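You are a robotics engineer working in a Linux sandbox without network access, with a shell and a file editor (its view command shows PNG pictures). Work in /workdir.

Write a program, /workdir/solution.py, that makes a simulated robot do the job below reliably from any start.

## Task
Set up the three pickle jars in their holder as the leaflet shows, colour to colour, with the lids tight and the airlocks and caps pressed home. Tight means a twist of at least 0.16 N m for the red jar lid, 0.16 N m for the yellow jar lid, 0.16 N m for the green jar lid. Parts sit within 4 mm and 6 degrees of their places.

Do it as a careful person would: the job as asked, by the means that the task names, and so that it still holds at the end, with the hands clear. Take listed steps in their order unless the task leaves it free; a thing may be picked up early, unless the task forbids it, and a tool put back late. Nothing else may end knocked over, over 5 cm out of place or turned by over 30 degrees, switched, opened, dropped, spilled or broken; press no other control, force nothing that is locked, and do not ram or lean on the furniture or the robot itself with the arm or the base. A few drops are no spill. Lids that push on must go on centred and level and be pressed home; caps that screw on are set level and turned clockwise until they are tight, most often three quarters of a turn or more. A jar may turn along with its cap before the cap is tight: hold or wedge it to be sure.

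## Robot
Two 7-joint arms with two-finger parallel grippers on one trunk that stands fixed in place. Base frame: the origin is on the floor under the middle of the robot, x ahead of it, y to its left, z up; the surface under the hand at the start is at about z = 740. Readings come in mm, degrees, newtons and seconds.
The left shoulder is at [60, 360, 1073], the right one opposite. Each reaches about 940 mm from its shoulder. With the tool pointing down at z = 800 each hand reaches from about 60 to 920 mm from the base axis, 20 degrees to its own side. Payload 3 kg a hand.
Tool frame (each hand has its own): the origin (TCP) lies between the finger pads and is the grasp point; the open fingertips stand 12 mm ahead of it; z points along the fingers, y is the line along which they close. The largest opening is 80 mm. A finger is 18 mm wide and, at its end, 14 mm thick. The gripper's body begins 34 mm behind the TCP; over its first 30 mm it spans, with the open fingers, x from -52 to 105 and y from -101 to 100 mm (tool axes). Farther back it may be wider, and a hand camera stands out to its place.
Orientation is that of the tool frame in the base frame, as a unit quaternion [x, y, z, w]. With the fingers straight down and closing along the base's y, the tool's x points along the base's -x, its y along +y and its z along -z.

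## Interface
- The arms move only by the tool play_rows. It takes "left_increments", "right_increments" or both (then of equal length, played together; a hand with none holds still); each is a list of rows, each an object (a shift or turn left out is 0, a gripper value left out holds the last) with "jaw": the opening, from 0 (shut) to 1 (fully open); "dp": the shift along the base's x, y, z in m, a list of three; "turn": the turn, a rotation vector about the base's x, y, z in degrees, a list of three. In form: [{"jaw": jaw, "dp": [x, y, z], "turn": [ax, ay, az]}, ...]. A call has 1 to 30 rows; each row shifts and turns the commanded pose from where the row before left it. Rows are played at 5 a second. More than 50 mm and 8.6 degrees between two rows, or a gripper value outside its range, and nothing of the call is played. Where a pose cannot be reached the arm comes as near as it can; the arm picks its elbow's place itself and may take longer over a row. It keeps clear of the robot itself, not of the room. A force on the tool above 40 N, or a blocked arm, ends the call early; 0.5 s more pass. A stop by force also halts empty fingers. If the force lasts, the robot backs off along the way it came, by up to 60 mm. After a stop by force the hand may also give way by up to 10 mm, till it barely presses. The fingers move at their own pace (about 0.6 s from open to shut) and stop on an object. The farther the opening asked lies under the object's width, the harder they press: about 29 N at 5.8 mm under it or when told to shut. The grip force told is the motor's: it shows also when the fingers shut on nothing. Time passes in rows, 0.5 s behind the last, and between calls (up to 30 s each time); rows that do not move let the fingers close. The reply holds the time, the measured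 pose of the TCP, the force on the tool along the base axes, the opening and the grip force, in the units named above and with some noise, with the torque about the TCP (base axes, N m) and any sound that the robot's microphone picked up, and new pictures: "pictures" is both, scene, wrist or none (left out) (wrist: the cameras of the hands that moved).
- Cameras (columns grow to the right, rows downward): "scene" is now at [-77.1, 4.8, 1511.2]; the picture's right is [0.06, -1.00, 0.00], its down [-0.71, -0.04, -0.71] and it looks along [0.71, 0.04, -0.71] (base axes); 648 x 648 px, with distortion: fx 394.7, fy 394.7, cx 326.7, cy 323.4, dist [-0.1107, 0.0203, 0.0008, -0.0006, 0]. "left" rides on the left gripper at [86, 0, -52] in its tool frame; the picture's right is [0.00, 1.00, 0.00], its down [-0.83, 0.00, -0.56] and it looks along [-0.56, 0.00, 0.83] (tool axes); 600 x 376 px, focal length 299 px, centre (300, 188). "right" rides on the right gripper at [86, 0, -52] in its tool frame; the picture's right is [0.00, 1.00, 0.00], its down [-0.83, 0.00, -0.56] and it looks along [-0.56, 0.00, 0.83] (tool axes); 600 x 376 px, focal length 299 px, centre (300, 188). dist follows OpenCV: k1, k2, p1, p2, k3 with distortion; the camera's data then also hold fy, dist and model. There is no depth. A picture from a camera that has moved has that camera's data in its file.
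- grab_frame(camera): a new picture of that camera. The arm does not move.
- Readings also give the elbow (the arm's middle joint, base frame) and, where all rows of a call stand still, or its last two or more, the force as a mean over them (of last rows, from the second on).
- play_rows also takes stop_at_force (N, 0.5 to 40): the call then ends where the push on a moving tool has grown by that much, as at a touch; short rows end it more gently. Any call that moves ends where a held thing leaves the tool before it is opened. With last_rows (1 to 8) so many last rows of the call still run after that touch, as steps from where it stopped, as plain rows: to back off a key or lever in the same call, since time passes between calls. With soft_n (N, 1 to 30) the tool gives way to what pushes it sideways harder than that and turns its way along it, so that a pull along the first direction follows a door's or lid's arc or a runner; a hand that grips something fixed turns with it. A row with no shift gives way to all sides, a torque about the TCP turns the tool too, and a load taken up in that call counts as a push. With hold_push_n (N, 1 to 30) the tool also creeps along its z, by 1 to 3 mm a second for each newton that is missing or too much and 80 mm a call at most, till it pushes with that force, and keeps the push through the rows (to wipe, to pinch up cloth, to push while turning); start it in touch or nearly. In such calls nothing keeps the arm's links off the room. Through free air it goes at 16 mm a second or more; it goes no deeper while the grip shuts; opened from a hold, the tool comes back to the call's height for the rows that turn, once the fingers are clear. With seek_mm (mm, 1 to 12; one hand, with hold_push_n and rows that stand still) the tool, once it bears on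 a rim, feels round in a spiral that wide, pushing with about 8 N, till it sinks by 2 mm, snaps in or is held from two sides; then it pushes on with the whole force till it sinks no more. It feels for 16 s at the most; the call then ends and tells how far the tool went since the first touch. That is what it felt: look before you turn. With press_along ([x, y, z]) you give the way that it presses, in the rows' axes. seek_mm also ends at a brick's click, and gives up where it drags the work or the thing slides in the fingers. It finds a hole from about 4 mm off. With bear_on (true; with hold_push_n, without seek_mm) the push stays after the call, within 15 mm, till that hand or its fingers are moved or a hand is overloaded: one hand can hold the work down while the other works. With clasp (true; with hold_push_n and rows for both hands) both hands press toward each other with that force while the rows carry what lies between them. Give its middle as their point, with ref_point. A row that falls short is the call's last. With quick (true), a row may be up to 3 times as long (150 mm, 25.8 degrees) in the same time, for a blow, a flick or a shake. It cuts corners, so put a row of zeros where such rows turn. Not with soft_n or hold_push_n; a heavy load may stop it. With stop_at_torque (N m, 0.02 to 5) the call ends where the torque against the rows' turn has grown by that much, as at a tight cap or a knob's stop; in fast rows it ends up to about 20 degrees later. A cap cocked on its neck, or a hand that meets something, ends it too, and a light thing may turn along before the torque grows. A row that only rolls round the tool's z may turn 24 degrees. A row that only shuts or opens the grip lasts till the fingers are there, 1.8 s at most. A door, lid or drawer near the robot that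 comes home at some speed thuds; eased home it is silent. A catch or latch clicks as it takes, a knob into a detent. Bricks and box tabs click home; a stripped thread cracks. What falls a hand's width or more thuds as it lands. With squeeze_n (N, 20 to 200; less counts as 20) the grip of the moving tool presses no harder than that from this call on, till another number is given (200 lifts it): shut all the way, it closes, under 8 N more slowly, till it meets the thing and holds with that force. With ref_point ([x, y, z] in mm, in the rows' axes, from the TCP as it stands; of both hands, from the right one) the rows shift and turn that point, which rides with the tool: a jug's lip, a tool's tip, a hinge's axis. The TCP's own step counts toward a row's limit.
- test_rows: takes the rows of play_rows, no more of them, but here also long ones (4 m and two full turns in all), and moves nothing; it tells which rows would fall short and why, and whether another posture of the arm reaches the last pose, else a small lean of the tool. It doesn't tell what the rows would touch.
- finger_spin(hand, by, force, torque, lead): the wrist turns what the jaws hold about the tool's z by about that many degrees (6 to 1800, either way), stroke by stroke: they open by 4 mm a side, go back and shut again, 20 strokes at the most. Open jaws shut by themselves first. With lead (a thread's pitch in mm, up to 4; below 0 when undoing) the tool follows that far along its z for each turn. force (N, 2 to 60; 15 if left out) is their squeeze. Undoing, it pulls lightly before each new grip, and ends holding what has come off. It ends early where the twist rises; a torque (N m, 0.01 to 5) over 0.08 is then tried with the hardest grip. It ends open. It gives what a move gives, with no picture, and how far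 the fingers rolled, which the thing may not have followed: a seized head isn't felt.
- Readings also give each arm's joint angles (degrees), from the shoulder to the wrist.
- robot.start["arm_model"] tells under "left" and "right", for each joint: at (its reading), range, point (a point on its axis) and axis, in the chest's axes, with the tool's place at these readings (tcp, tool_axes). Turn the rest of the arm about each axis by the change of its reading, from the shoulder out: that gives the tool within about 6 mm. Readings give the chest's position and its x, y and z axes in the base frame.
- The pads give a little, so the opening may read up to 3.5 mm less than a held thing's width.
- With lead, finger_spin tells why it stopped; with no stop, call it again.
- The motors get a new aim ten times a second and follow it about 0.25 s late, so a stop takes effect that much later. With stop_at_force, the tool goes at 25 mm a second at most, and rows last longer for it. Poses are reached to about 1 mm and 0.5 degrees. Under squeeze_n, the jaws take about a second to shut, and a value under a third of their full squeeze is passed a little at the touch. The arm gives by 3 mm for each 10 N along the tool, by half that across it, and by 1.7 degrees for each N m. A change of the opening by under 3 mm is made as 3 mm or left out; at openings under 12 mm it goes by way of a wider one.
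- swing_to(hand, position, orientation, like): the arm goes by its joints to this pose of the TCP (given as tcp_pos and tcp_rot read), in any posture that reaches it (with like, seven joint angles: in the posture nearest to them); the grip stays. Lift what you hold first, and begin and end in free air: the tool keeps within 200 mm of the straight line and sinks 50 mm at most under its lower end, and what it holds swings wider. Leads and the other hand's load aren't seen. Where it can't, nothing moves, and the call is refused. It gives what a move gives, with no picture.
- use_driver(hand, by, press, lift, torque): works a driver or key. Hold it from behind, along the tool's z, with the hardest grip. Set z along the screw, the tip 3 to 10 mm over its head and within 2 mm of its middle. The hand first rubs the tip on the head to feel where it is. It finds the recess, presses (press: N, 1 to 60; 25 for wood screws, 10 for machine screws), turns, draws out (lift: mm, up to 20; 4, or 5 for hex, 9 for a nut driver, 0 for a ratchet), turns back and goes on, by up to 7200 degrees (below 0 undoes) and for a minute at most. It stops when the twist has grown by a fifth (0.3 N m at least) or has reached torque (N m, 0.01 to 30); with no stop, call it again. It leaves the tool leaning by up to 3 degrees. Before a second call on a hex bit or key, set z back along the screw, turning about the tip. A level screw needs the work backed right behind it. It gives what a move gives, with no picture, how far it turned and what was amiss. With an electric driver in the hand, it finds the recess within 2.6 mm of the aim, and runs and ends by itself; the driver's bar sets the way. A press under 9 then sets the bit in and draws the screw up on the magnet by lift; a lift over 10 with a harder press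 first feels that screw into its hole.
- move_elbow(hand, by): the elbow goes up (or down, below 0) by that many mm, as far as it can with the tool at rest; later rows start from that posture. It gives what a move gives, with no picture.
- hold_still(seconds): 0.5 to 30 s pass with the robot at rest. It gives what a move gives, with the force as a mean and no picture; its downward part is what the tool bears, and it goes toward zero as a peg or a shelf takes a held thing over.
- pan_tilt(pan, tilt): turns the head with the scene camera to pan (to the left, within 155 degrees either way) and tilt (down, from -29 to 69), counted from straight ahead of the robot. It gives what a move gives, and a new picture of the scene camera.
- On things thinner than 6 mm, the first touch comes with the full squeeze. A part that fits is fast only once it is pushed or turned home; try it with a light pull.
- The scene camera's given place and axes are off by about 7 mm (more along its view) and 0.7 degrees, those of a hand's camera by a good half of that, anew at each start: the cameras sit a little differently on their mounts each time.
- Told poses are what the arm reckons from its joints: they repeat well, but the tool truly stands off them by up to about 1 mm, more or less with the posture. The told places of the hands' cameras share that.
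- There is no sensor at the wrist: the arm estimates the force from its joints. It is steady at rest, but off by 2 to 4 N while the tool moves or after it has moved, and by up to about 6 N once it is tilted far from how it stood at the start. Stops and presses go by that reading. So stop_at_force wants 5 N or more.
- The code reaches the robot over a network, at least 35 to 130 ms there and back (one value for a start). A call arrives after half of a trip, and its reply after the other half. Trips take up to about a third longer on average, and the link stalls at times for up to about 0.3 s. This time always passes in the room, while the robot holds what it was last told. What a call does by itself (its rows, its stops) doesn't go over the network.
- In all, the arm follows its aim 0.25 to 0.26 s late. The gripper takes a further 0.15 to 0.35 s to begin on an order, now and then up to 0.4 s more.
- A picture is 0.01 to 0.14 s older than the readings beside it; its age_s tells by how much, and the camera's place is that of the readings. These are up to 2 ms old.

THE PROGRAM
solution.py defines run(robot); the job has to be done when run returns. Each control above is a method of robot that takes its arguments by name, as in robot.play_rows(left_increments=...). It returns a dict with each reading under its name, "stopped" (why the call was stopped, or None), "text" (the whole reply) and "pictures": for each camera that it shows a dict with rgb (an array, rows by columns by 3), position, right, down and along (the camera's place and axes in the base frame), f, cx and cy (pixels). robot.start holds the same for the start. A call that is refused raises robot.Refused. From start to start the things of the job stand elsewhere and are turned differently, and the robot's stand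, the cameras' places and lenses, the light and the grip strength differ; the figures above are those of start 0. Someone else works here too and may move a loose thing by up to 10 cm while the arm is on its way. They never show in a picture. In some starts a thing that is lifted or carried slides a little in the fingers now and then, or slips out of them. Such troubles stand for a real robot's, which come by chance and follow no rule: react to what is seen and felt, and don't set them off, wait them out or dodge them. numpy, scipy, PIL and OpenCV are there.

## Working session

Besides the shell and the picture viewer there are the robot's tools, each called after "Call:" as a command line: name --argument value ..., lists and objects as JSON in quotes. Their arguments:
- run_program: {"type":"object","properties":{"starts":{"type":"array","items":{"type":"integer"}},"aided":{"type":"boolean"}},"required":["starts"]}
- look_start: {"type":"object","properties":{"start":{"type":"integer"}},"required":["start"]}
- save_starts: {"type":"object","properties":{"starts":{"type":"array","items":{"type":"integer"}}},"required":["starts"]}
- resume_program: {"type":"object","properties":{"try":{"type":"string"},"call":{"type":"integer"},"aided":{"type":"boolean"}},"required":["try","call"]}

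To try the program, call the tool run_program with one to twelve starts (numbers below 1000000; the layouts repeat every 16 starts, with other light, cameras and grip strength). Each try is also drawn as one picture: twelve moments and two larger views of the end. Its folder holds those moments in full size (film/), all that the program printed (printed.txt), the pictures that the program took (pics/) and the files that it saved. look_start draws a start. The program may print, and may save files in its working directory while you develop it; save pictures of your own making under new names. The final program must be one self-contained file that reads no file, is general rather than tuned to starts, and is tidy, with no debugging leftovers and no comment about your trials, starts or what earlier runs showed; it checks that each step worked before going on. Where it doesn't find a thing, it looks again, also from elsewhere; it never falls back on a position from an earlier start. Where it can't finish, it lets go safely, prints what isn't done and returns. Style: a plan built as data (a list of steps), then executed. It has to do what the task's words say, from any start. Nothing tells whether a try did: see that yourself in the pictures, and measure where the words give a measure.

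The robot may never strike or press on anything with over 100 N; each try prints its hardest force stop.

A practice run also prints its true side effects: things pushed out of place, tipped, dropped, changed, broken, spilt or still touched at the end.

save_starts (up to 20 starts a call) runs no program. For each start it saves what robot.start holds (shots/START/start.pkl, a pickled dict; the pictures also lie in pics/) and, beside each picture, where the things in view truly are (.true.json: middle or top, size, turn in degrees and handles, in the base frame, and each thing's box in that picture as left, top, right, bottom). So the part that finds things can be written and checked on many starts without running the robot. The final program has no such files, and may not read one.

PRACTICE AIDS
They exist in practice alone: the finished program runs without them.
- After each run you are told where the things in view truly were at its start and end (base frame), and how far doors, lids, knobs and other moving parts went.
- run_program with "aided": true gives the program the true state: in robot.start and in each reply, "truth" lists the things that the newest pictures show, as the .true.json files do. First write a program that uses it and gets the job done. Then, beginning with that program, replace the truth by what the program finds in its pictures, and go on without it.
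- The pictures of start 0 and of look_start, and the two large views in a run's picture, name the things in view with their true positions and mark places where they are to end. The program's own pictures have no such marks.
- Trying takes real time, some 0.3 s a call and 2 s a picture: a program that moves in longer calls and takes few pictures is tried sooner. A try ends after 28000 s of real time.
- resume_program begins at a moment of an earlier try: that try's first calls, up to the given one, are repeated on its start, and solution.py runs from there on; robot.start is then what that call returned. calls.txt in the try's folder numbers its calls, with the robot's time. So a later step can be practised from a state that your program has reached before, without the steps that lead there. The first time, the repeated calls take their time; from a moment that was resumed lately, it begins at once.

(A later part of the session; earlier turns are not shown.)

```bash
cd /workdir; cat dev/src/20_vision.py
```

```text
# ---------------------------------------------------------------- seeing

def log_colours(rgb):
    """Red over green, blue over green and brightness, as logarithms."""
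    level = np.log(cv2.GaussianBlur(rgb.astype(np.float32), (0, 0), 0.7) + 6)
    return np.dstack([level[..., 0] - level[..., 1], level[..., 2] - level[..., 1], level[..., 1]])


# How much a pixel has each tint, from its log colours relative to the table's.
TINTS = {
    "red": lambda r, b, v: ramp(r + 0.6 * b, 0.3, 0.55) * ramp(b, -0.3, -0.1),
    "yellow": lambda r, b, v: ramp(-b, 0.22, 0.5) * ramp(v, -1.3, -1.0) * ramp(-abs(r), -0.4, -0.28),
    "green": lambda r, b, v: ramp(-r - 0.5 * b, 0.3, 0.6) * ramp(0.15 * b - r, 0.15, 0.3),
    "red print": lambda r, b, v: ramp(r, 0.4, 0.7) * ramp(b, -0.15, 0.05),
    "yellow print": lambda r, b, v: ramp(-b, 0.3, 0.7) * ramp(v, -1.2, -0.9) * ramp(-abs(r), -0.4, -0.25),
    "green print": lambda r, b, v: ramp(-r - 0.1 * b, 0.4, 0.72),
    "black": lambda r, b, v: ramp(-v, 0.6, 1.0) * ramp(-abs(r + 0.23), -0.6, -0.3) * ramp(b, -0.4, 0.0),
    "glass": lambda r, b, v: (ramp(-r - 0.13 * v, 0.06, 0.16) * ramp(-r - 0.65 * b, -0.01, 0.05)
                              * ramp(b, -0.02, 0.06) * ramp(v, -0.9, -0.6)),
    "grey": lambda r, b, v: (ramp(b - 0.5 * r - 0.25 * v, 0.08, 0.24) * ramp(-abs(r + 0.17), -0.28, -0.18)
                             * ramp(v, -0.9, -0.6)),
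    "clear": lambda r, b, v: ramp(-np.hypot(np.hypot(r + 0.2, b - 0.17), v + 0.2), -0.45, -0.2),
    "oak": lambda r, b, v: ramp(r - 0.25 * v, 0.09, 0.19) * ramp(-v, 0.1, 0.3) * ramp(-r, -0.45, -0.3),
    "pale": lambda r, b, v: ramp(0.4 * b - r, 0.06, 0.11) * ramp(-b, -0.24, -0.18) * ramp(v, -0.2, 0.0),
    "paper": lambda r, b, v: ramp(b, 0.14, 0.24) * ramp(r, -0.25, -0.2) * ramp(v, -0.2, 0.0),
}


NEAREST = 20.0                     # the least depth at which a camera sees anything


class Eye:
    """A hand's camera: how it truly sits against its told place, and how it sees the table."""

    def __init__(self):
        self.mount = np.eye(4)
        self.table = np.zeros(3, np.float32)


class View:
    """One picture, with the hand that took it and the things that may hide others in it."""

    def __init__(self, picture, eye, tool, opening, things=()):
        self.eye, self.tool, self.opening, self.things = eye, tool, opening, things
        self.rgb = picture["rgb"]
        axes = np.array([picture["right"], picture["down"], picture["along"]]).T
        self.told = pose_of(picture["position"], Rotation.from_matrix(axes).as_matrix())
        self.focal, self.centre = picture["f"], np.array([picture["cx"], picture["cy"]])
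        self.maps = {}

    @property
    def camera(self):
        return self.told @ self.eye.mount

    def local(self, points):
        camera = self.camera
        return (points - camera[:3, 3]) @ camera[:3, :3]

    def project(self, points):
        local = self.local(points)
        return self.focal * local[..., :2] / np.maximum(local[..., 2:], 1.0) + self.centre

    def in_front(self, points):
        """The corners of a convex piece, cut off where it comes too near to the camera."""
        depths = self.local(points)[:, 2] - NEAREST
        if depths.min() >= 0 or depths.max() <= 0:
            return points
        front, back = (pairs.ravel() for pairs in np.meshgrid(np.flatnonzero(depths > 0), np.flatnonzero(depths <= 0)))
        share = (depths[front] / (depths[front] - depths[back]))[:, None]
        return np.r_[points[depths > 0], points[front] * (1 - share) + points[back] * share]

    def onto(self, pixel, z):
        """Where the ray through a pixel comes down to the height z (None if it doesn't)."""
        camera = self.camera
        ray = camera[:3, :3] @ np.r_[(pixel - self.centre) / self.focal, 1.0]
        reach = (z - camera[2, 3]) / ray[2]
        return camera[:3, 3] + ray * reach if reach > 0 else None

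    def map(self, tint):
        if tint not in self.maps:
            colours = cv2.split(log_colours(self.rgb) - self.eye.table)
            self.maps[tint] = (255 * TINTS[tint](*colours)).astype(np.uint8)
        return self.maps[tint]

    def free(self):
        """The pixels that the fingers and the picture's border leave free."""
        if "free" not in self.maps:
            mask = np.zeros(self.rgb.shape[:2], np.uint8)
            mask[4:-4, 4:-4] = 1
            for box in finger_boxes(self.opening):
                pixels = self.project(apply(self.tool, corners(*box)))
                cv2.fillConvexPoly(mask, cv2.convexHull(pixels.astype(np.int32)), 0)
            self.maps["free"] = cv2.erode(mask, np.ones((5, 5), np.uint8))
        return self.maps["free"]

    def lookup(self, image, pixels):
        columns, rows = np.moveaxis(np.rint(pixels).astype(int), -1, 0)
        return image[np.clip(rows, 0, image.shape[0] - 1), np.clip(columns, 0, image.shape[1] - 1)]

    def shows(self, points):
        return (self.lookup(self.free(), self.project(points)) > 0) & (self.local(points)[..., 2] > NEAREST + 5)

    def unhidden(self, points, thing):
        """Which of a thing's points no other thing stands in front of."""
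        pixels, keep = self.project(points), self.shows(points)
        others = [other for other in self.things if may_hide(other, thing)]
        if not others or not keep.any():
            return keep
        ray, farthest = thing.middle - self.camera[:3, 3], self.local(points)[:, 2].max() + 10
        beside = np.cross([other.middle - thing.middle for other in others], ray / np.linalg.norm(ray))
        for other, distance in zip(others, np.linalg.norm(beside, axis=1)):
            if distance < other.shape.radius + thing.shape.radius:
                solid = other.points
                depths = self.local(solid)[:, 2]
                before = (solid[:, 2] > points[:, 2].mean() + 2) & (depths > NEAREST) & (depths < farthest)
                if before.sum() > 2:
                    keep &= outside(pixels, hull_of(solid[before], self), 2.0)
        return keep

    def mask(self, tint):
        return cv2.morphologyEx((self.map(tint) > 127).astype(np.uint8), cv2.MORPH_CLOSE, np.ones((3, 3)))

    def stray(self, thing):
        """The pixels with a thing's tint that no other known thing accounts for."""
        tint = thing.tint(thing.shape.patches[0])
        mask = self.mask(tint) & self.free()
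        for other in self.things:
            if other.pose is None or other.key == thing.key:
                continue
            pieces = [patch.points for patch in other.shape.patches if other.tint(patch).startswith(tint.split()[0])]
            if other.kind in ("leaflet", "jar", "airlock"):
                pieces = [other.shape.solid]
            elif other.kind == "holder":
                pieces.append(NAME_PLATES)
            for points in (apply(other.pose, piece) for piece in pieces):
                points = points[self.local(points)[:, 2] > NEAREST]
                if len(points):
                    outline = cv2.convexHull(self.project(points).astype(np.int32))
                    cv2.polylines(cv2.fillConvexPoly(mask, outline, 0), [outline], True, 0, 7)
        return cv2.morphologyEx(mask, cv2.MORPH_OPEN, np.ones((3, 3)))


def blobs(mask):
    """The middle and the area of each patch in a mask."""
    outlines, _ = cv2.findContours(mask, cv2.RETR_EXTERNAL, cv2.CHAIN_APPROX_SIMPLE)
    moments = [cv2.moments(cv2.convexHull(outline)) for outline in outlines]
    return [(np.array([m["m10"], m["m01"]]) / m["m00"], m["m00"]) for m in moments if m["m00"] >= 20]


def may_hide(other, thing):
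    """Whether one thing can be in front of another; a weight shows through its jar."""
    if thing.kind == "filled holder" and (other.placed or other.kind == "holder"):
        return False
    return other.pose is not None and other.key != thing.key and (other.kind, thing.kind) != ("jar", "weight")


def faces(patch, pose, view):
    """Whether a patch can show: clear plastic has its tint only against the table."""
    if view.local(apply(pose, patch.points))[:, 2].max() <= NEAREST:
        return False
    if patch.tint == "grey":
        return pose[2, 3] < TABLE + 100
    if patch.facing is None:
        return True
    to_camera = view.camera[:3, 3] - apply(pose, patch.points.mean(0))
    return (pose[:3, :3] @ patch.facing) @ to_camera > patch.least_slant * np.linalg.norm(to_camera)


def hull_of(points, view):
    """The corners of a convex piece's outline (as points and pixels) and its sides' normals."""
    points = view.in_front(points)
    pixels = view.project(points)
    order = cv2.convexHull(pixels.astype(np.float32), returnPoints=False)[:, 0]
    sides = np.roll(pixels[order], -1, 0) - pixels[order]
    lengths = np.linalg.norm(sides, axis=1) + 1e-9
    return points[order], pixels[order], np.c_[sides[:, 1], -sides[:, 0]] / lengths[:, None], lengths


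def outside(pixels, hull, margin):
    _, outline, outward, _ = hull
    return (pixels @ outward.T - (outline * outward).sum(1)).max(1) > margin


def glinting(thing, points, view):
    """Which points lie on a glossy top face that is seen so flat that it loses its colour."""
    to_camera, axis = view.camera[:3, 3] - points, thing.pose[:3, 2]
    slant = to_camera @ axis / np.linalg.norm(to_camera, axis=1)
    return ((points - thing.pose[:3, 3]) @ axis > thing.shape.disc - 1.5) & (slant > 0) & (slant < 0.42)


def expected_edges(thing, view):
    """Where a thing's edges should show: a list of (tint, points, outward normals in the picture)."""
    if view.local(thing.middle)[2] < 40:
        return []
    hulls = [(patch, hull_of(apply(thing.pose, patch.points), view))
             for patch in thing.shape.patches if faces(patch, thing.pose, view)]
    edges = []
    for patch, (tips, _, normals, lengths) in hulls:
        ends = np.cumsum(lengths)
        along = np.arange(1.0, ends[-1], np.clip(ends[-1] / 120, 2.0, 8.0))
        side = np.searchsorted(ends, along)
        share = ((ends[side] - along) / lengths[side])[:, None]
        first, last = tips[side], np.roll(tips, -1, 0)[side]
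        weights = share * view.local(last)[:, 2:], (1 - share) * view.local(first)[:, 2:]
        points = (first * weights[0] + last * weights[1]) / (weights[0] + weights[1])
        pixels, keep = view.project(points), view.unhidden(points, thing)
        if patch.tint == "{}" and thing.shape.disc:
            keep &= ~glinting(thing, points, view)
        for other, hull in hulls:
            if other is not patch and other.layer >= patch.layer:
                keep &= outside(pixels, hull, 1.2)
        edges.append((thing.tint(patch), points[keep], normals[side][keep]))
    for rim in thing.shape.rims if view.local(thing.middle)[2] < 125 else ():
        points = apply(thing.pose, rings((rim.radius, rim.height), count=72))
        radial = (points - points.mean(0)) / rim.radius
        to_camera = view.camera[:3, 3] - points
        keep = (radial * to_camera).sum(1) > 0.4 * np.linalg.norm(to_camera, axis=1)
        keep &= view.unhidden(points, thing)
        pixels = view.project(points)
        normals = (np.roll(pixels, -1, 0) - np.roll(pixels, 1, 0))[:, ::-1] * [1, -1]
        outward = view.project(points - rim.side * thing.pose[:3, 2]) - pixels
        normals *= (np.sign((normals * outward).sum(1)) / (np.linalg.norm(normals, axis=1) + 1e-9))[:, None]
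        edges.append((thing.tint(rim), points[keep], normals[keep]))
    return [edge for edge in edges if len(edge[1]) > 2]


def edge_offsets(view, tint, pixels, normals, reach):
    """How far along each normal the tint ends, to a fraction of a pixel (NaN where it doesn't)."""
    steps = np.arange(-reach - 3, reach + 3.1, 0.5)
    grid = (pixels[:, None] + steps[:, None] * normals[:, None]).astype(np.float32)
    share, colour = (cv2.remap(image, grid, None, cv2.INTER_LINEAR, borderMode=cv2.BORDER_REPLICATE)
                     .astype(float) for image in (view.map(tint), view.rgb))
    inner = np.arange(6, len(steps) - 6)
    drop = sum(share[:, inner - k] - share[:, inner + k] for k in (2, 3, 4)) / (3 * 255)
    best = np.argmax(drop - 0.15 * abs(steps[inner]) / reach, 1)
    each = np.arange(len(pixels))
    window = colour[each[:, None], inner[best][:, None] + np.arange(-4, 5)]
    contrast = window[:, 0] - window[:, -1]
    filled = ((window - window[:, -1:]) * contrast[:, None]).sum(2) / ((contrast ** 2).sum(1)[:, None] + 1e-6)
    offsets = steps[inner[best]] + (np.clip(filled, -0.2, 1.2).sum(1) - 4.5) / 2
    return np.where(drop[each, best] > 0.3, offsets, np.nan)


def edge_errors(thing, view, reach):
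    """For each edge point: the point, pixels gained per mm that it moves, and pixels it is off."""
    edges = expected_edges(thing, view)
    if not edges:
        return np.zeros((0, 3)), np.zeros((0, 3)), np.zeros(0)
    errors = np.concatenate([edge_offsets(view, tint, view.project(points), normals, reach)
                             for tint, points, normals in edges])
    points, normals = (np.concatenate([edge[k] for edge in edges]) for k in (1, 2))
    local = view.local(points)
    slopes = np.c_[normals, -(normals * local[:, :2]).sum(1) / local[:, 2]] * view.focal / local[:, 2:]
    return points, slopes @ view.camera[:3, :3].T, errors


def weighted_edges(thing, view, reach):
    """The edge points that were found, weighted so that stray ones count little."""
    points, slopes, errors = edge_errors(thing, view, reach)
    found = ~np.isnan(errors)
    weights = 0.5 / np.sqrt(1 + (errors[found] / max(0.7, reach / 2.5)) ** 2)
    return points[found], slopes[found] * weights[:, None], errors[found] * weights


def patch_shares(thing, view):
    """For each patch: its tint, how many edge points it should show, and the share found in place."""
    return [(tint, len(points), np.mean(abs(edge_offsets(view, tint, view.project(points), normals, 2)) < 1.2))
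            for tint, points, normals in expected_edges(thing, view)]


def pooled(shares):
    count = sum(number for _, number, _ in shares)
    return sum(number * share for _, number, share in shares) / max(count, 1), count


def agreement(thing, view):
    """The share of a thing's edge points that lie on an edge of its tint, and how many there are."""
    return pooled(patch_shares(thing, view))


def in_sight(thing, view):
    return agreement(thing, view)[1] >= 20


def matches(thing, view, least=0.42):
    """Whether a thing shows at its pose. In its jar a weight has no clear edges, only its tint."""
    if thing.kind == "weight" and thing.placed:
        return tint_share(thing, thing.pose[None], view)[0] > 0.85
    return in_sight(thing, view) and agreement(thing, view)[0] > least


def motion_rows(points, slopes, about):
    """How the edge errors change with a shift (mm) and a turn (degrees) in the axes of a pose."""
    levers = np.radians(np.cross(points - about[:3, 3], slopes))
    return np.c_[slopes @ about[:3, :3], levers @ about[:3, :3]]


def small_move(change):
    return pose_of(change[:3], Rotation.from_rotvec(change[3:], degrees=True).as_matrix())


# How freely a fit may shift (x, y, z) and turn (about x, y, z) a thing.
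ON_TABLE = (30, 30, 0.01, 0.01, 0.01, 20)
IN_FINGERS = (6, 1.5, 6, 0.5, 8, 4)
SEATED = (0.5, 0.5, 0.5, 0.01, 0.01, 0.01)
IN_STACK = (3, 3, 1, 0.01, 0.01, 1)
FROM_CLOSE = (3, 3, 1, 0.01, 0.01, 4)
UP_THE_NECK = (1, 1, 5, 0.01, 0.01, 0.01)
ANYHOW = (10, 10, 10, 20, 20, 20)
WIDE_REACHES = (16, 11, 7, 4, 3, 2)


def best_move(things, views, freedom, about, reaches=(8, 5, 3, 2, 2)):
    """The move of the things as one body that lays their edges on those of the pictures."""
    stiffness = 1 / np.array(freedom, float) ** 2
    change, move = np.zeros(6), np.eye(4)
    for reach in reaches:
        normal, pull = np.diag(stiffness), -stiffness * change
        for thing, view in product(things, views):
            points, slopes, errors = weighted_edges(thing.at(move @ thing.pose), view, reach)
            rows = motion_rows(points, slopes, shifted(about, about[:3, :3] @ change[:3]))
            normal, pull = normal + rows.T @ rows, pull + rows.T @ errors
        change = change + np.linalg.solve(normal, pull)
        move = about @ small_move(change) @ inverse(about)
    return move


def fitted(thing, views, freedom=ON_TABLE, reaches=(8, 5, 3, 2, 2), about=None):
    """The thing, moved onto its edges; a round one is not turned about its own axis."""
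    about = pose_of(thing.middle) if about is None else about
    pose = best_move([thing], views, freedom, about, reaches) @ thing.pose
    if thing.shape.round:
        twist = rotation_vector(thing.pose[:3, :3].T @ pose[:3, :3])[2]
        pose = pose @ pose_of(rotation=turned(-twist))
    return thing.at(pose)


def in_fingers(thing, view):
    """A held thing as it sits in the fingers, in which it may have slid or swung."""
    def fit(x=0, z=0, swing=0):
        move = view.tool @ pose_of((x, 0, z), turned(0, swing)) @ inverse(view.tool)
        return fitted(thing.at(move @ thing.pose), [view], freedom, WIDE_REACHES, view.tool)

    level = thing.kind == "weight"
    freedom = IN_FINGERS[:3] + (0.01,) * 3 if level else IN_FINGERS
    found = fit()
    if matches(found, view, 0.7):
        return found
    other = max((fit(x, z, swing) for x, z in ((0, 0), (-7, 0), (7, 0), (0, 7))
                 for swing in ((0,) if level else (0, -15, 15, -30, 30))), key=lambda one: evidence(one, [view]))
    return other if evidence(other, [view]) > evidence(found, [view]) + 0.1 else found


def calibrate(things, views):
    """Fit the mounts of the cameras and the places of the things to all pictures at once."""
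    eyes = list({id(view.eye): view.eye for view in views}.values())
    freedom = np.array([5, 5, 5, 0.6, 0.6, 0.6] * len(eyes) + list(ON_TABLE) * len(things), float)
    for reach in (9, 7, 5, 4, 3, 2, 2, 2):
        normal, pull = np.diag(1 / freedom ** 2), np.zeros(len(freedom))
        for (k, thing), view in product(enumerate(things), views):
            points, slopes, errors = weighted_edges(thing, view, reach)
            rows = np.c_[-motion_rows(points, slopes, view.camera),
                         motion_rows(points, slopes, pose_of(thing.middle))]
            slots = np.r_[np.arange(6) + 6 * eyes.index(view.eye), np.arange(6) + 6 * (len(eyes) + k)]
            normal[np.ix_(slots, slots)] += rows.T @ rows
            pull[slots] += rows.T @ errors
        change = np.linalg.solve(normal, pull).reshape(-1, 6)
        for eye, step in zip(eyes, change):
            eye.mount = eye.mount @ small_move(step)
        for thing, step in zip(things, change[len(eyes):]):
            about = pose_of(thing.middle)
            thing.pose = about @ small_move(step) @ inverse(about) @ thing.pose
    for view in views:
        view.maps.pop("free", None)


def tint_share(thing, poses, view):
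    """For each pose, how much of the thing's patches shows their tints."""
    total, count = np.zeros(len(poses)), np.zeros(len(poses))
    for patch in thing.shape.patches:
        middle = patch.points.mean(0)
        some = patch.points[::max(1, len(patch.points) // 12)]
        probes = np.concatenate([middle + (some - middle) * part for part in (0.55, 0.8)])
        points = apply(poses, probes)
        seen = view.shows(points)
        if patch.facing is not None:
            to_camera = view.camera[:3, 3] - points
            slant = ((poses[:, :3, :3] @ patch.facing)[:, None] * to_camera).sum(2)
            seen &= slant > patch.least_slant * np.linalg.norm(to_camera, axis=2)
        total += (view.lookup(view.map(thing.tint(patch)), view.project(points)) * seen).mean(1) / 255
        count += seen.mean(1)
    return total / np.maximum(count, 0.6)


def guesses(thing, view, rests, supports):
    """Rough poses of a thing: one for each blob that could be a patch of it."""
    shape = thing.shape
    for anchor, rest, support in product(shape.anchors, rests, supports):
        patch = shape.patches[anchor]
        yaws = [0] if shape.round and rest % 180 == 0 else range(0, 360, 6)
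        rolls = [0] if shape.round or rest == 0 else range(0, 360, 90)
        poses = np.array([shape.resting(np.zeros(2), turned(yaw, rest) @ turned(roll), support)
                          for yaw, roll in product(yaws, rolls)])
        middles = poses[:, :3, :3] @ patch.points.mean(0) + poses[:, :3, 3]
        for pixel, area in blobs(view.mask(thing.tint(patch))):
            spots = [view.onto(pixel, z) for z in middles[:, 2]]
            if any(spot is None for spot in spots) or not in_work_area(spots[0]):
                continue
            moved = poses.copy()
            moved[:, :3, 3] += np.array(spots) - middles
            shares = tint_share(thing, moved, view)
            pose = moved[np.argmax(shares)]
            whole = cv2.contourArea(hull_of(apply(pose, patch.points), view)[1].astype(np.float32))
            if shares.max() > 0.45 and 0.4 < area / (whole + 1e-6) < 3.5:
                yield thing.at(pose)


def in_work_area(point):
    return all(low < value < high for value, (low, high) in zip(point, WORK_AREA))


def evidence(thing, views):
    """How well pictures bear out a thing's pose: each counts by how much of it it should show."""
    shares = [agreement(thing, view) for view in views]
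    return sum(max(share - 0.45, -0.1) * min(count / 30, 1.0) for share, count in shares)


def candidates(thing, views, rests=None, supports=(TABLE,)):
    """Where a thing may be, as (evidence, thing at that pose), the best first."""
    found = []
    for view in views:
        for guess in guesses(thing, view, rests or thing.shape.rests[:1], supports):
            guess = fitted(guess, [view], reaches=(6, 4, 3, 2))
            known = any(weight > 0.5 and alike(guess, other) for weight, other in found)
            if known or agreement(guess, view)[0] < 0.55:
                continue
            near = [other for other in views if other.shows(guess.middle)] or [view]
            guess = fitted(guess, near, reaches=(6, 5, 4, 3, 2, 2))
            found.append((evidence(guess, near), guess))
    return sorted(found, key=lambda pair: -pair[0])


def alike(a, b):
    """Whether two poses of a thing are the same as far as its symmetry lets one tell."""
    turn = {"jar": 90, "rack": 180}.get(a.kind, 360)
    twist = (heading(a.pose[:3, 1]) - heading(b.pose[:3, 1]) + turn / 2) % turn - turn / 2
    return (np.linalg.norm(a.middle - b.middle) < 6 and a.pose[:3, 2] @ b.pose[:3, 2] > 0.99
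            and (a.shape.round or abs(twist) < 8))


def sightings(thing, views, room):
    """Points at which the pictures show a thing's tint with nothing known to explain it, the likeliest first."""
    patch = thing.shape.patches[0].points
    size = np.linalg.norm(patch - patch.mean(0), axis=1).max()
    masks = [view.stray(thing) for view in views]
    depths = [cv2.distanceTransform(cv2.morphologyEx(mask, cv2.MORPH_CLOSE, np.ones((15, 15))), cv2.DIST_L2, 3)
              for mask in masks]
    found = []
    for view, mask in zip(views, masks):
        for pixel, area in blobs(mask):
            points = [view.onto(pixel, z) for z in np.arange(TABLE + 6, TABLE + 240, 2)]
            points = np.array([point for point in points if point is not None and in_work_area(point)]).reshape(-1, 3)
            filled = area / np.pi / (size * view.focal / view.local(points)[:, 2]) ** 2
            afloat = room.clear(points[:, None] - UP * (thing.shape.radius + 10), 14)
            points = points[(filled > 0.1) & (filled < 1.5) & ~afloat]
            scores = (TABLE - points[:, 2]) / 200
            for other, depth in zip(views, depths):
                inside = other.lookup(depth, other.project(points)) * other.local(points)[:, 2] / other.focal
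                scores += other.shows(points) * ((np.minimum(inside, 2) / 2 + inside / size) * (inside < 1.2 * size) - 0.4)
            if len(points) and scores.max() > 0:
                found.append((scores.max(), points[np.argmax(scores)]))
    return spaced([point for _, point in sorted(found, key=lambda pair: -pair[0])], 25)


def tumbled(thing, views, point):
    """The poses, at any lean, that suit a thing whose tint shows at a point."""
    shape = thing.shape
    rolls = [0] if shape.round else range(0, 360, 15)
    poses = np.array([pose_of(point, turned(yaw, tilt) @ turned(roll))
                      for yaw, tilt, roll in product(range(0, 360, 15), range(0, 181, 15), rolls)])
    poses = poses @ pose_of(-shape.patches[0].points.mean(0))
    sunk = TABLE - poses[:, 2, 3] - (poses[:, 2, :3] @ shape.solid.T).min(1)
    shares = sum(tint_share(thing, poses, view) for view in views) - 0.1 * np.maximum(sunk - 3, 0)
    chosen = []
    for pose in poses[np.argsort(-shares)[:150]]:
        if len(chosen) < 10 and all(pose[:3, 2] @ other[:3, 2] < 0.87 for other in chosen):
            chosen.append(pose)
    return [fitted(thing.at(pose), views, ANYHOW, WIDE_REACHES + (2,)) for pose in chosen]


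def nearest_rest(thing):
    return min(thing.shape.rests, key=lambda rest: abs(rest - lean(thing.pose)))


def likelihood(thing, room):
    """How far a pose can be believed: a thing does not sink in, and stands aslant only against another."""
    sunk = TABLE - thing.points[:, 2].min()
    settled = abs(nearest_rest(thing) - lean(thing.pose)) < 6 and sunk > -3
    propped = not room.clear(thing.points + UP * (max(sunk, 0) + 2), 6)
    return (1.0 if settled else 0.9 if propped else 0.6) - 0.5 * ramp(sunk, 2, 8)


def at_rest(thing, views):
    """The thing laid flat on the table, if it nearly lies so."""
    rest = nearest_rest(thing)
    if abs(rest - lean(thing.pose)) > 6 or thing.points[:, 2].min() > TABLE + 3:
        return thing
    levelling = turned(heading(thing.pose[:3, 2]), rest) @ turned(heading(thing.pose[:3, 2]), lean(thing.pose)).T
    return fitted(thing.at(thing.shape.resting(thing.middle[:2], levelling @ thing.pose[:3, :3])), views)


def hollowness(thing, view, side):
    """How much darker a face of a lid or a cap is just inside its far rim than on that rim."""
    camera = apply(inverse(thing.pose), view.camera[:3, 3])
    ways = np.array([turned(heading(-camera) + yaw)[:, 0] for yaw in range(-60, 61, 10)])
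    radii = thing.shape.girth + np.arange(-8, -1.9, 0.5)
    points = apply(thing.pose, ways[:, None] * radii[:, None] + UP * thing.shape.disc * (side > 0))
    if view.unhidden(points.reshape(-1, 3), thing).mean() < 0.9:
        return np.nan
    light = np.log(view.rgb.max(2).astype(np.float32) + 6)
    profile = np.median(cv2.remap(light, view.project(points).astype(np.float32), None, cv2.INTER_LINEAR), 0)
    return profile[-3:].max() - profile[:-3].min()


def right_way_round(thing, view):
    """From -1 to 1: how far a picture bears out which end is the top, where the outline doesn't tell."""
    to_camera = view.camera[:3, 3] - thing.middle
    slant = thing.pose[:3, 2] @ to_camera / np.linalg.norm(to_camera)
    if thing.kind == "jar" and abs(slant) < 0.75:
        probes = apply(thing.pose, corners((-9, 0, 9), (-9, 0, 9), (8, 16, 100, 108)))
        clear = view.lookup(view.map("clear"), view.project(probes)).reshape(-1, 4).mean(0) / 255
        return (clear[2:].mean() - clear[:2].mean()) * view.shows(probes).all()
    if thing.kind in ("lid", "cap") and abs(slant) > 0.45 and np.linalg.norm(to_camera) < 330:
        return np.sign(slant) * np.nan_to_num(1 - 2 * ramp(hollowness(thing, view, slant), 0.12, 0.3))
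    return 0.0


def righted(thing, views):
    """The thing turned end for end if the pictures say so; in doubt it is taken to be upright."""
    support = sum(right_way_round(thing, view) for view in views) + 0.3 * thing.pose[2, 2]
    if support > -0.1 or thing.kind in ("weight", "airlock"):
        return thing
    heights = thing.shape.patches[0].points[:, 2]
    return thing.at(thing.pose @ pose_of(UP * (heights.min() + heights.max()), turned(0, 180)))


def find_leaflet(views):
    """The leaflet is too large to show as one blob, so its lower edge is searched for."""
    leaflet = Thing("leaflet")
    poses = np.array([pose_of((x, y, TABLE), turned(yaw)) for x, y, yaw in
                      product(range(700, 1080, 12), range(-300, 400, 14), range(-24, 25, 6))])
    paper = np.r_[corners((0,), range(-185, 186, 37), (14,)),
                  corners((0,), (-198, 198), (40, 80, 120))] @ LEAFLET_FACE.T
    beside = np.r_[corners((-14,), range(-185, 186, 37), (0,)),
                   corners((0,), (-226, 226), (15, 40, 80)) @ LEAFLET_FACE.T]
    signs = np.r_[np.ones(len(paper)), -np.ones(len(beside))]
    points = apply(poses, np.r_[paper, beside])
    scores = sum((view.lookup(view.map("paper"), view.project(points)) * view.shows(points)) @ signs
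                 for view in views) / 255
    if scores.max() < len(paper):
        return None
    return fitted(leaflet.at(poses[np.argmax(scores)]), views, reaches=(10, 8, 6, 4, 3, 2)).pose
```

```bash
cd /workdir; cat dev/src/30_reach.py dev/src/40_hand.py
```

```text
# ---------------------------------------------------------------- reach and room

class Arm:
    """An arm's chain of joints, to tell beforehand how it would take a pose."""

    LONGEST = 719.4                # from the shoulder to the wrist
    WRIST = (88.0, 207.0)          # from the wrist to the TCP: across the tool and along it

    def __init__(self, start, hand):
        model, chest = start["arm_model"][hand], np.array(start["chest axes"], float)
        self.at = np.radians(model["at"])
        self.low, self.high = np.radians(model["range"]).T
        self.points = np.array(model["point"]) @ chest + start["chest position"]
        self.axes = np.array(model["axis"]) @ chest
        self.axes /= np.linalg.norm(self.axes, axis=1)[:, None]
        self.crosses = np.array([np.cross(np.eye(3), axis) for axis in self.axes])
        self.tool = pose_of(np.array(model["tcp"]) @ chest + start["chest position"],
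                            Rotation.from_matrix((np.array(model["tool_axes"]) @ chest).T).as_matrix())
        self.shoulder = self.points[0]

    def chain(self, angles):
        """For rows of joint angles: the tool's poses, and the joints' points and axes."""
        turn, shift = np.tile(np.eye(3), (len(angles), 1, 1)), np.zeros((len(angles), 3))
        points, axes = [], []
        for point, axis, cross, by in zip(self.points, self.axes, self.crosses, (angles - self.at).T):
            points.append(turn @ point + shift)
            axes.append(turn @ axis)
            by = by[:, None, None]
            turn = turn @ (np.eye(3) + np.sin(by) * cross + (1 - np.cos(by)) * (cross @ cross))
            shift = points[-1] - turn @ point
        poses = np.tile(np.eye(4), (len(angles), 1, 1))
        poses[:, :3, :3], poses[:, :3, 3] = turn, shift
        return poses @ self.tool, np.stack(points, 1), np.stack(axes, 1)

    def solve(self, poses, steps=40):
        """Joint angles with the elbow up for these poses, and by how many mm each is missed."""
        angles = np.tile(np.radians([0.0, 20, 0, 90, 0, 60, 0]), (len(poses), 1))
        away = poses[:, :3, 3] - self.shoulder
        angles[:, 0] = np.sign(self.axes[0, 2]) * np.arctan2(away[:, 1], away[:, 0])
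        tools, _, axes = self.chain(angles)
        roll = np.swapaxes(tools[:, :3, :3], 1, 2) @ poses[:, :3, :3]
        angles[:, 6] = (np.arctan2(roll[:, 1, 0] - roll[:, 0, 1], roll[:, 0, 0] + roll[:, 1, 1])
                        * np.sign((axes[:, 6] * tools[:, :3, 2]).sum(1)))
        low, high = self.low.copy(), self.high.copy()
        low[3], low[6], high[6] = np.radians(28), -np.inf, np.inf
        for step in range(steps):
            tools, points, axes = self.chain(angles)
            turns = Rotation.from_matrix(poses[:, :3, :3] @ np.swapaxes(tools[:, :3, :3], 1, 2))
            errors = np.c_[(poses - tools)[:, :3, 3] / 300, turns.as_rotvec()]
            effects = np.concatenate([np.cross(axes, tools[:, None, :3, 3] - points) / 300, axes], 2)
            jacobians = np.swapaxes(effects, 1, 2)
            inward = np.maximum(low + 0.35 - angles, 0) - np.maximum(angles - high + 0.35, 0)
            wish = 0.6 * inward * [1, 1, 1, 0, 1, 1, 0] - angles * [0, 0, 0.15, 0, 0.02, 0, 0]
            wish = wish[..., None] * (step < steps - 8)
            change = (wish + effects @ np.linalg.solve(jacobians @ effects + 2e-4 * np.eye(6),
                                                       errors[..., None] - jacobians @ wish))[..., 0]
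            change *= 0.3 / np.maximum(abs(change).max(1, keepdims=True), 0.3)
            angles = np.clip(angles + change, low, high)
        middle = (self.low[6] + self.high[6]) / 2
        angles[:, 6] = middle + np.radians(wrapped(np.degrees(angles[:, 6] - middle)))
        return angles, 300 * np.linalg.norm(errors, axis=1)

    def leeway(self, angles):
        """How many degrees the joints are from their nearest limit."""
        return np.degrees(np.minimum(angles - self.low, self.high - angles).min(-1))

    def stretch(self, poses):
        """The least distance from the shoulder to the wrist that these poses need."""
        axis = poses[..., :3, 2]
        flange = poses[..., :3, 3] - self.WRIST[1] * axis - self.shoulder
        across = np.linalg.norm(np.cross(flange, axis), axis=-1)
        return np.hypot(across - self.WRIST[0], (flange * axis).sum(-1))

    def drawn_in(self, pose, stretch=705.0):
        """The pose, brought nearer to the shoulder as far as it takes to reach it."""
        inward = (self.shoulder - pose[:3, 3]) * [1, 1, 0]
        poses = shifted(pose, np.linspace(0, 0.5, 150)[:, None] * inward)
        return poses[np.argmax(self.stretch(poses) <= stretch)]

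    def limbs(self, angles):
        """The middles of balls that hold the wrist and the forearm, which bulges inward."""
        _, points, axes = self.chain(angles)
        wrist, flange = points[:, 4], points[:, 6]
        back = axes[:, 4] * np.sign(self.axes[4] @ (self.points[3] - self.points[4]))
        inward = axes[:, 5] * -np.sign(self.axes[5, 1] * self.shoulder[1])
        places = [*product(range(0, 360, 50), [0]), (0, 76), (50, 72), (100, 60), (150, 50)]
        return np.stack([flange] + [wrist + a * back + b * inward for a, b in places], 1)


LIMB_RADIUS = 52
BODY_POINTS = np.concatenate([shell(*box, 12 if box[2][1] > -100 else 20) for box in HAND_BODY])


def finger_points(opening):
    return np.concatenate([shell(*box, 9) for box in finger_boxes(opening)])


class Room:
    """A map of how high the things reach: what clears it can also come and go straight down."""

    CELL = 2.0
    CORNER = np.array([100.0, -800.0])
    SIZE = (580, 830)

    def __init__(self, things):
        heights = np.zeros(self.SIZE, np.float32)
        for thing in things:
            if thing.pose is not None:
                points = thing.points
                np.maximum.at(heights, self.cells(points), points[:, 2])
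        self.maps = {None: cv2.morphologyEx(heights, cv2.MORPH_CLOSE, np.ones((7, 7)))}

    def cells(self, points):
        index = np.rint((points[..., :2] - self.CORNER) / self.CELL).astype(int)
        return tuple(np.clip(index[..., k], 0, self.SIZE[k] - 1) for k in (0, 1))

    def heights(self, margin):
        """The map with every thing grown by the margin."""
        if margin not in self.maps:
            cells = round(margin / self.CELL)
            square = round(0.41 * cells)
            grown = cv2.dilate(self.maps[None], np.ones((2 * square + 1,) * 2))
            grown = cv2.dilate(grown, cv2.getStructuringElement(cv2.MORPH_CROSS, (3, 3)),
                               iterations=cells - square)
            self.maps[margin] = np.maximum(grown + margin, TABLE + 1)
        return self.maps[margin]

    def clear(self, points, margin):
        """Whether each set of points stays off the table, and off the things by the margin."""
        return (points[..., 2] >= self.heights(margin)[self.cells(points)]).all(-1)

    def tightness(self, points, radius=0):
        """A cost for each set of points that grows as it nears a thing; infinite at a touch."""
        return sum(np.where(self.clear(points, radius + margin), 0.0, cost)
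                   for margin, cost in ((2, np.inf), (6, 3.0), (14, 1.0)))


# ---------------------------------------------------------------- a hand

class Trouble(Exception):
    """Something did not go as meant; the step has to be taken up anew."""


ROW = (48.0, 8.3)                  # the longest row: mm, degrees
GENTLE_ROW = (24.0, 7.0)
HIGH = 1100.0                      # a height of the TCP that is above everything
OVER_JARS = TABLE + 130            # an empty hand travels above this, as things may have been moved


def between(a, b, share):
    turn = rotation_vector(b[:3, :3] @ a[:3, :3].T) * share
    return pose_of(a[:3, 3] + (b - a)[:3, 3] * share,
                   Rotation.from_rotvec(turn, degrees=True).as_matrix() @ a[:3, :3])


def line(a, b, row):
    """The poses from a (left out) to b, no more than a row apart."""
    count = max(1, int(np.ceil(max(np.divide(apart(a, b), row)) - 1e-6)))
    return [between(a, b, k / count) for k in range(1, count + 1)]


def rows_through(start, poses):
    return [{"dp": ((b - a)[:3, 3] / 1000).tolist(), "turn": rotation_vector(b[:3, :3] @ a[:3, :3].T).tolist()}
            for a, b in zip([start, *poses], poses)]


class Hand:
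    """One arm with its gripper and its camera."""

    def __init__(self, robot, name):
        self.robot, self.name = robot, name
        self.side = 1 if name == "left" else -1
        self.arm, self.eye = Arm(robot.start, name), Eye()
        self.readings = robot.start
        self.parking = pose_of((350, 500 * self.side, HIGH), pointing())
        self.held, self.hold, self.grasp = None, None, None            # what it holds, and how
        self.sounds = ""           # what was heard since the hand last took a thing
        self.aim = self.pose       # where it last set out for
        self.misses = []           # the aims that turned out badly

    @property
    def pose(self):
        return pose_of(self.readings[f"{self.name}_tcp_pos"],
                       Rotation.from_quat(self.readings[f"{self.name}_tcp_rot"]).as_matrix())

    @property
    def width(self):
        return self.readings[f"{self.name}_width"]

    @property
    def angles(self):
        return np.radians(self.readings[f"{self.name}_joint angles"])

    @property
    def parked(self):
        return apart(self.pose, self.parking)[0] < 20

    @property
    def row(self):
        return GENTLE_ROW if self.held else ROW

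    def miss(self, why):
        """The trouble to raise when the present aim turns out badly; later plans shun that aim."""
        self.misses.append(self.aim)
        return Trouble(why)

    def call(self, control, **arguments):
        """Run a control; returns why it stopped early, if it did."""
        try:
            self.readings = getattr(self.robot, control)(**arguments)
        except self.robot.Refused as refusal:
            raise self.miss(f"{control} was refused: {refusal}") from refusal
        self.sounds += " ".join(text for text in self.readings["text"].splitlines() if text.startswith("heard"))
        stopped = self.readings["stopped"]
        if self.held:
            self.held.pose = self.pose @ self.grasp
            if self.width < 4 or "left the tool" in (stopped or ""):
                thing, self.held = self.held, None
                thing.lose()
                raise Trouble(f"the {thing.name} slipped out of the fingers")
        return stopped

    def carry(self, thing, hold):
        """Note that a thing is in the fingers, where its pose says."""
        self.held, self.grasp = thing, inverse(self.pose) @ thing.pose
        self.hold = replace(hold, tool=inverse(self.grasp))

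    @property
    def bulk(self):
        """Points all over the hand and its load."""
        points = [BODY_POINTS, finger_points(self.width)]
        if self.held:
            points.append(self.hold.swept(self.held.shape.solid))
        return np.concatenate(points)

    def play(self, rows, **options):
        return self.call("play_rows", **{f"{self.name}_increments": rows}, **options)

    def look(self, things):
        picture = self.robot.grab_frame(camera=self.name)["pictures"][self.name]
        things = [replace(thing) if thing is self.held else thing for thing in things]
        return View(picture, self.eye, self.pose, self.width, things)

    def open(self, opening):
        self.held = None
        if abs(self.width - opening) > 2:
            self.play([{"jaw": min(opening / 80, 1.0)}])

    def shut(self):
        """Close the fingers; tells whether nothing stopped the call."""
        return not self.play([{"jaw": 0.0}], squeeze_n=200)

    def follow(self, poses, **options):
        """Go through the poses as far as the arm gets; tells whether that is to their end."""
        while poses:
            poses = [pose for a, b in zip([self.pose, *poses], poses) for pose in line(a, b, self.row)]
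            part, poses = poses[:30], poses[30:]
            stopped = self.play(rows_through(self.pose, part), **options)
            if stopped and "stop_at_force" not in options:
                raise self.miss(stopped)
            if stopped or apart(self.pose, part[-1])[0] > 8:
                return False
        return True

    def go(self, poses):
        if not self.follow(poses):
            raise self.miss(f"the {self.name} arm fell short of its aim")

    def glide(self, pose):
        distance, angle = apart(self.pose, pose)
        if distance > 0.5 or angle > 0.3:
            self.go([pose])

    def feel(self, pose, force, step=5.0):
        """Go slowly to a pose, and slower yet at the end; tells whether the push grew by that force."""
        near = between(pose, self.pose, 12 / max(apart(self.pose, pose)[0], 12))
        poses = line(self.pose, near, (step, 2.0)) + line(near, pose, (min(step, 2.0), 2.0))
        return not self.follow(poses, stop_at_force=force)

    def push(self, force):
        """Push straight down with a force; tells whether something bore it."""
        return self.feel(shifted(self.pose, -UP * 28), force, 1)

    def column(self, pose, top):
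        """Poses from one straight up to a height, drawn in only where the arm runs out of reach."""
        heights = np.linspace(pose[2, 3], top, int(abs(top - pose[2, 3]) // self.row[0]) + 2)
        limit = max(712.0, self.arm.stretch(pose) + 4)
        return [pose] + [self.arm.drawn_in(at_height(pose, z), min(limit, 718.5)) for z in heights[1:]]

    def rise(self, by):
        self.follow(self.column(self.pose, self.pose[2, 3] + by)[1:])

    def lift_elbow(self):
        """The arm picks its elbow's place itself; bring it up again if it has sagged."""
        angles = np.r_[[self.angles], self.arm.solve(self.pose[None])[0]]
        present, highest = self.arm.chain(angles)[1][:, 3, 2]
        if present < highest - 15:
            self.call("move_elbow", hand=self.name, by=200)

    def reaches(self, poses):
        """Ask the robot whether its arm can go through these poses."""
        poses = poses[::-int(np.ceil(len(poses) / 30))][::-1]
        try:
            reply = self.robot.test_rows(**{f"{self.name}_increments": rows_through(self.pose, poses)})
        except self.robot.Refused:
            return False
        return not any("fall short" in key for key in reply)

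    def swing(self, pose):
        angles = self.arm.solve(pose[None])[0][0]
        stopped = self.call("swing_to", hand=self.name, position=pose[:3, 3].tolist(),
                            orientation=Rotation.from_matrix(pose[:3, :3]).as_quat().tolist(),
                            like=np.degrees(angles).tolist())
        if stopped:
            raise self.miss(stopped)

    def traverse(self, goal, height):
        """Level poses from over the hand to over the goal, turning the way that the wrist allows."""
        start = self.pose
        angles = np.linspace(self.angles, self.arm.solve(goal[None])[0][0], 16)
        across = self.arm.chain(angles)[0][:, :3, 1]
        yaw = wrapped(np.diff([heading(y) for y in (start[:3, 1], *across, goal[:3, 1])])).sum()
        first = at_height(start, height)
        last = at_height(pose_of(goal[:3, 3], turned(-yaw) @ goal[:3, :3]), height)
        distance, tilt = apart(first, last)
        shares = np.linspace(0, 1, int(max(distance / self.row[0], (abs(yaw) + tilt) / self.row[1])) + 2)
        poses = [between(first, last, share) for share in shares]
        limit = max(705.0, *(self.arm.stretch(end) + 1 for end in (start, goal)))
        return [self.arm.drawn_in(pose_of(pose[:3, 3], turned(yaw * share) @ pose[:3, :3]), limit)
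                for pose, share in zip(poses, shares)]

    def travel(self, goal, room):
        """Go to a pose by the lowest way that clears the room."""
        start, points, self.aim = self.pose, self.bulk, goal
        distance, angle = apart(start, goal)
        if distance < 15 and angle < 6:
            return self.glide(goal)
        floor = TABLE if self.held or np.linalg.norm((goal - start)[:2, 3]) < 40 and angle < 20 else OVER_JARS
        lowest = max(start[2, 3], goal[2, 3])
        for height in (*np.arange(lowest, max(lowest, HIGH) + 60, 20), *np.arange(lowest - 40, start[2, 3], -40)):
            level = self.traverse(goal, height)
            dense = np.array([level[0]] + [pose for a, b in zip(level, level[1:]) for pose in line(a, b, (16, 6))])
            legs = np.array(line(start, level[0], (12, 6)) + line(goal, level[-1], (12, 6)))
            swept = apply(dense, points)
            if (swept[..., 2].min() > floor and room.clear(swept, 18).all()
                    and room.clear(apply(legs, points), 2).all()
                    and room.clear(self.arm.limbs(self.arm.solve(dense)[0]), LIMB_RADIUS + 30).all()
                    and self.reaches(level + [goal])):
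                self.glide(level[0])
                self.go(level[1:])
                self.lift_elbow()
                return self.glide(goal)
        self.vault(goal)

    def vault(self, goal):
        """Go to a pose by a swing of the joints, high over the things."""
        if self.pose[2, 3] < HIGH - 10:
            self.rise(HIGH - self.pose[2, 3])
        if self.pose[2, 3] < HIGH - 30:
            raise self.miss(f"the {self.name} arm does not get high enough to swing")
        descent = self.column(goal, max(goal[2, 3], HIGH))[::-1]
        self.swing(self.arm.drawn_in(descent[0], 690))
        self.go(descent)
```

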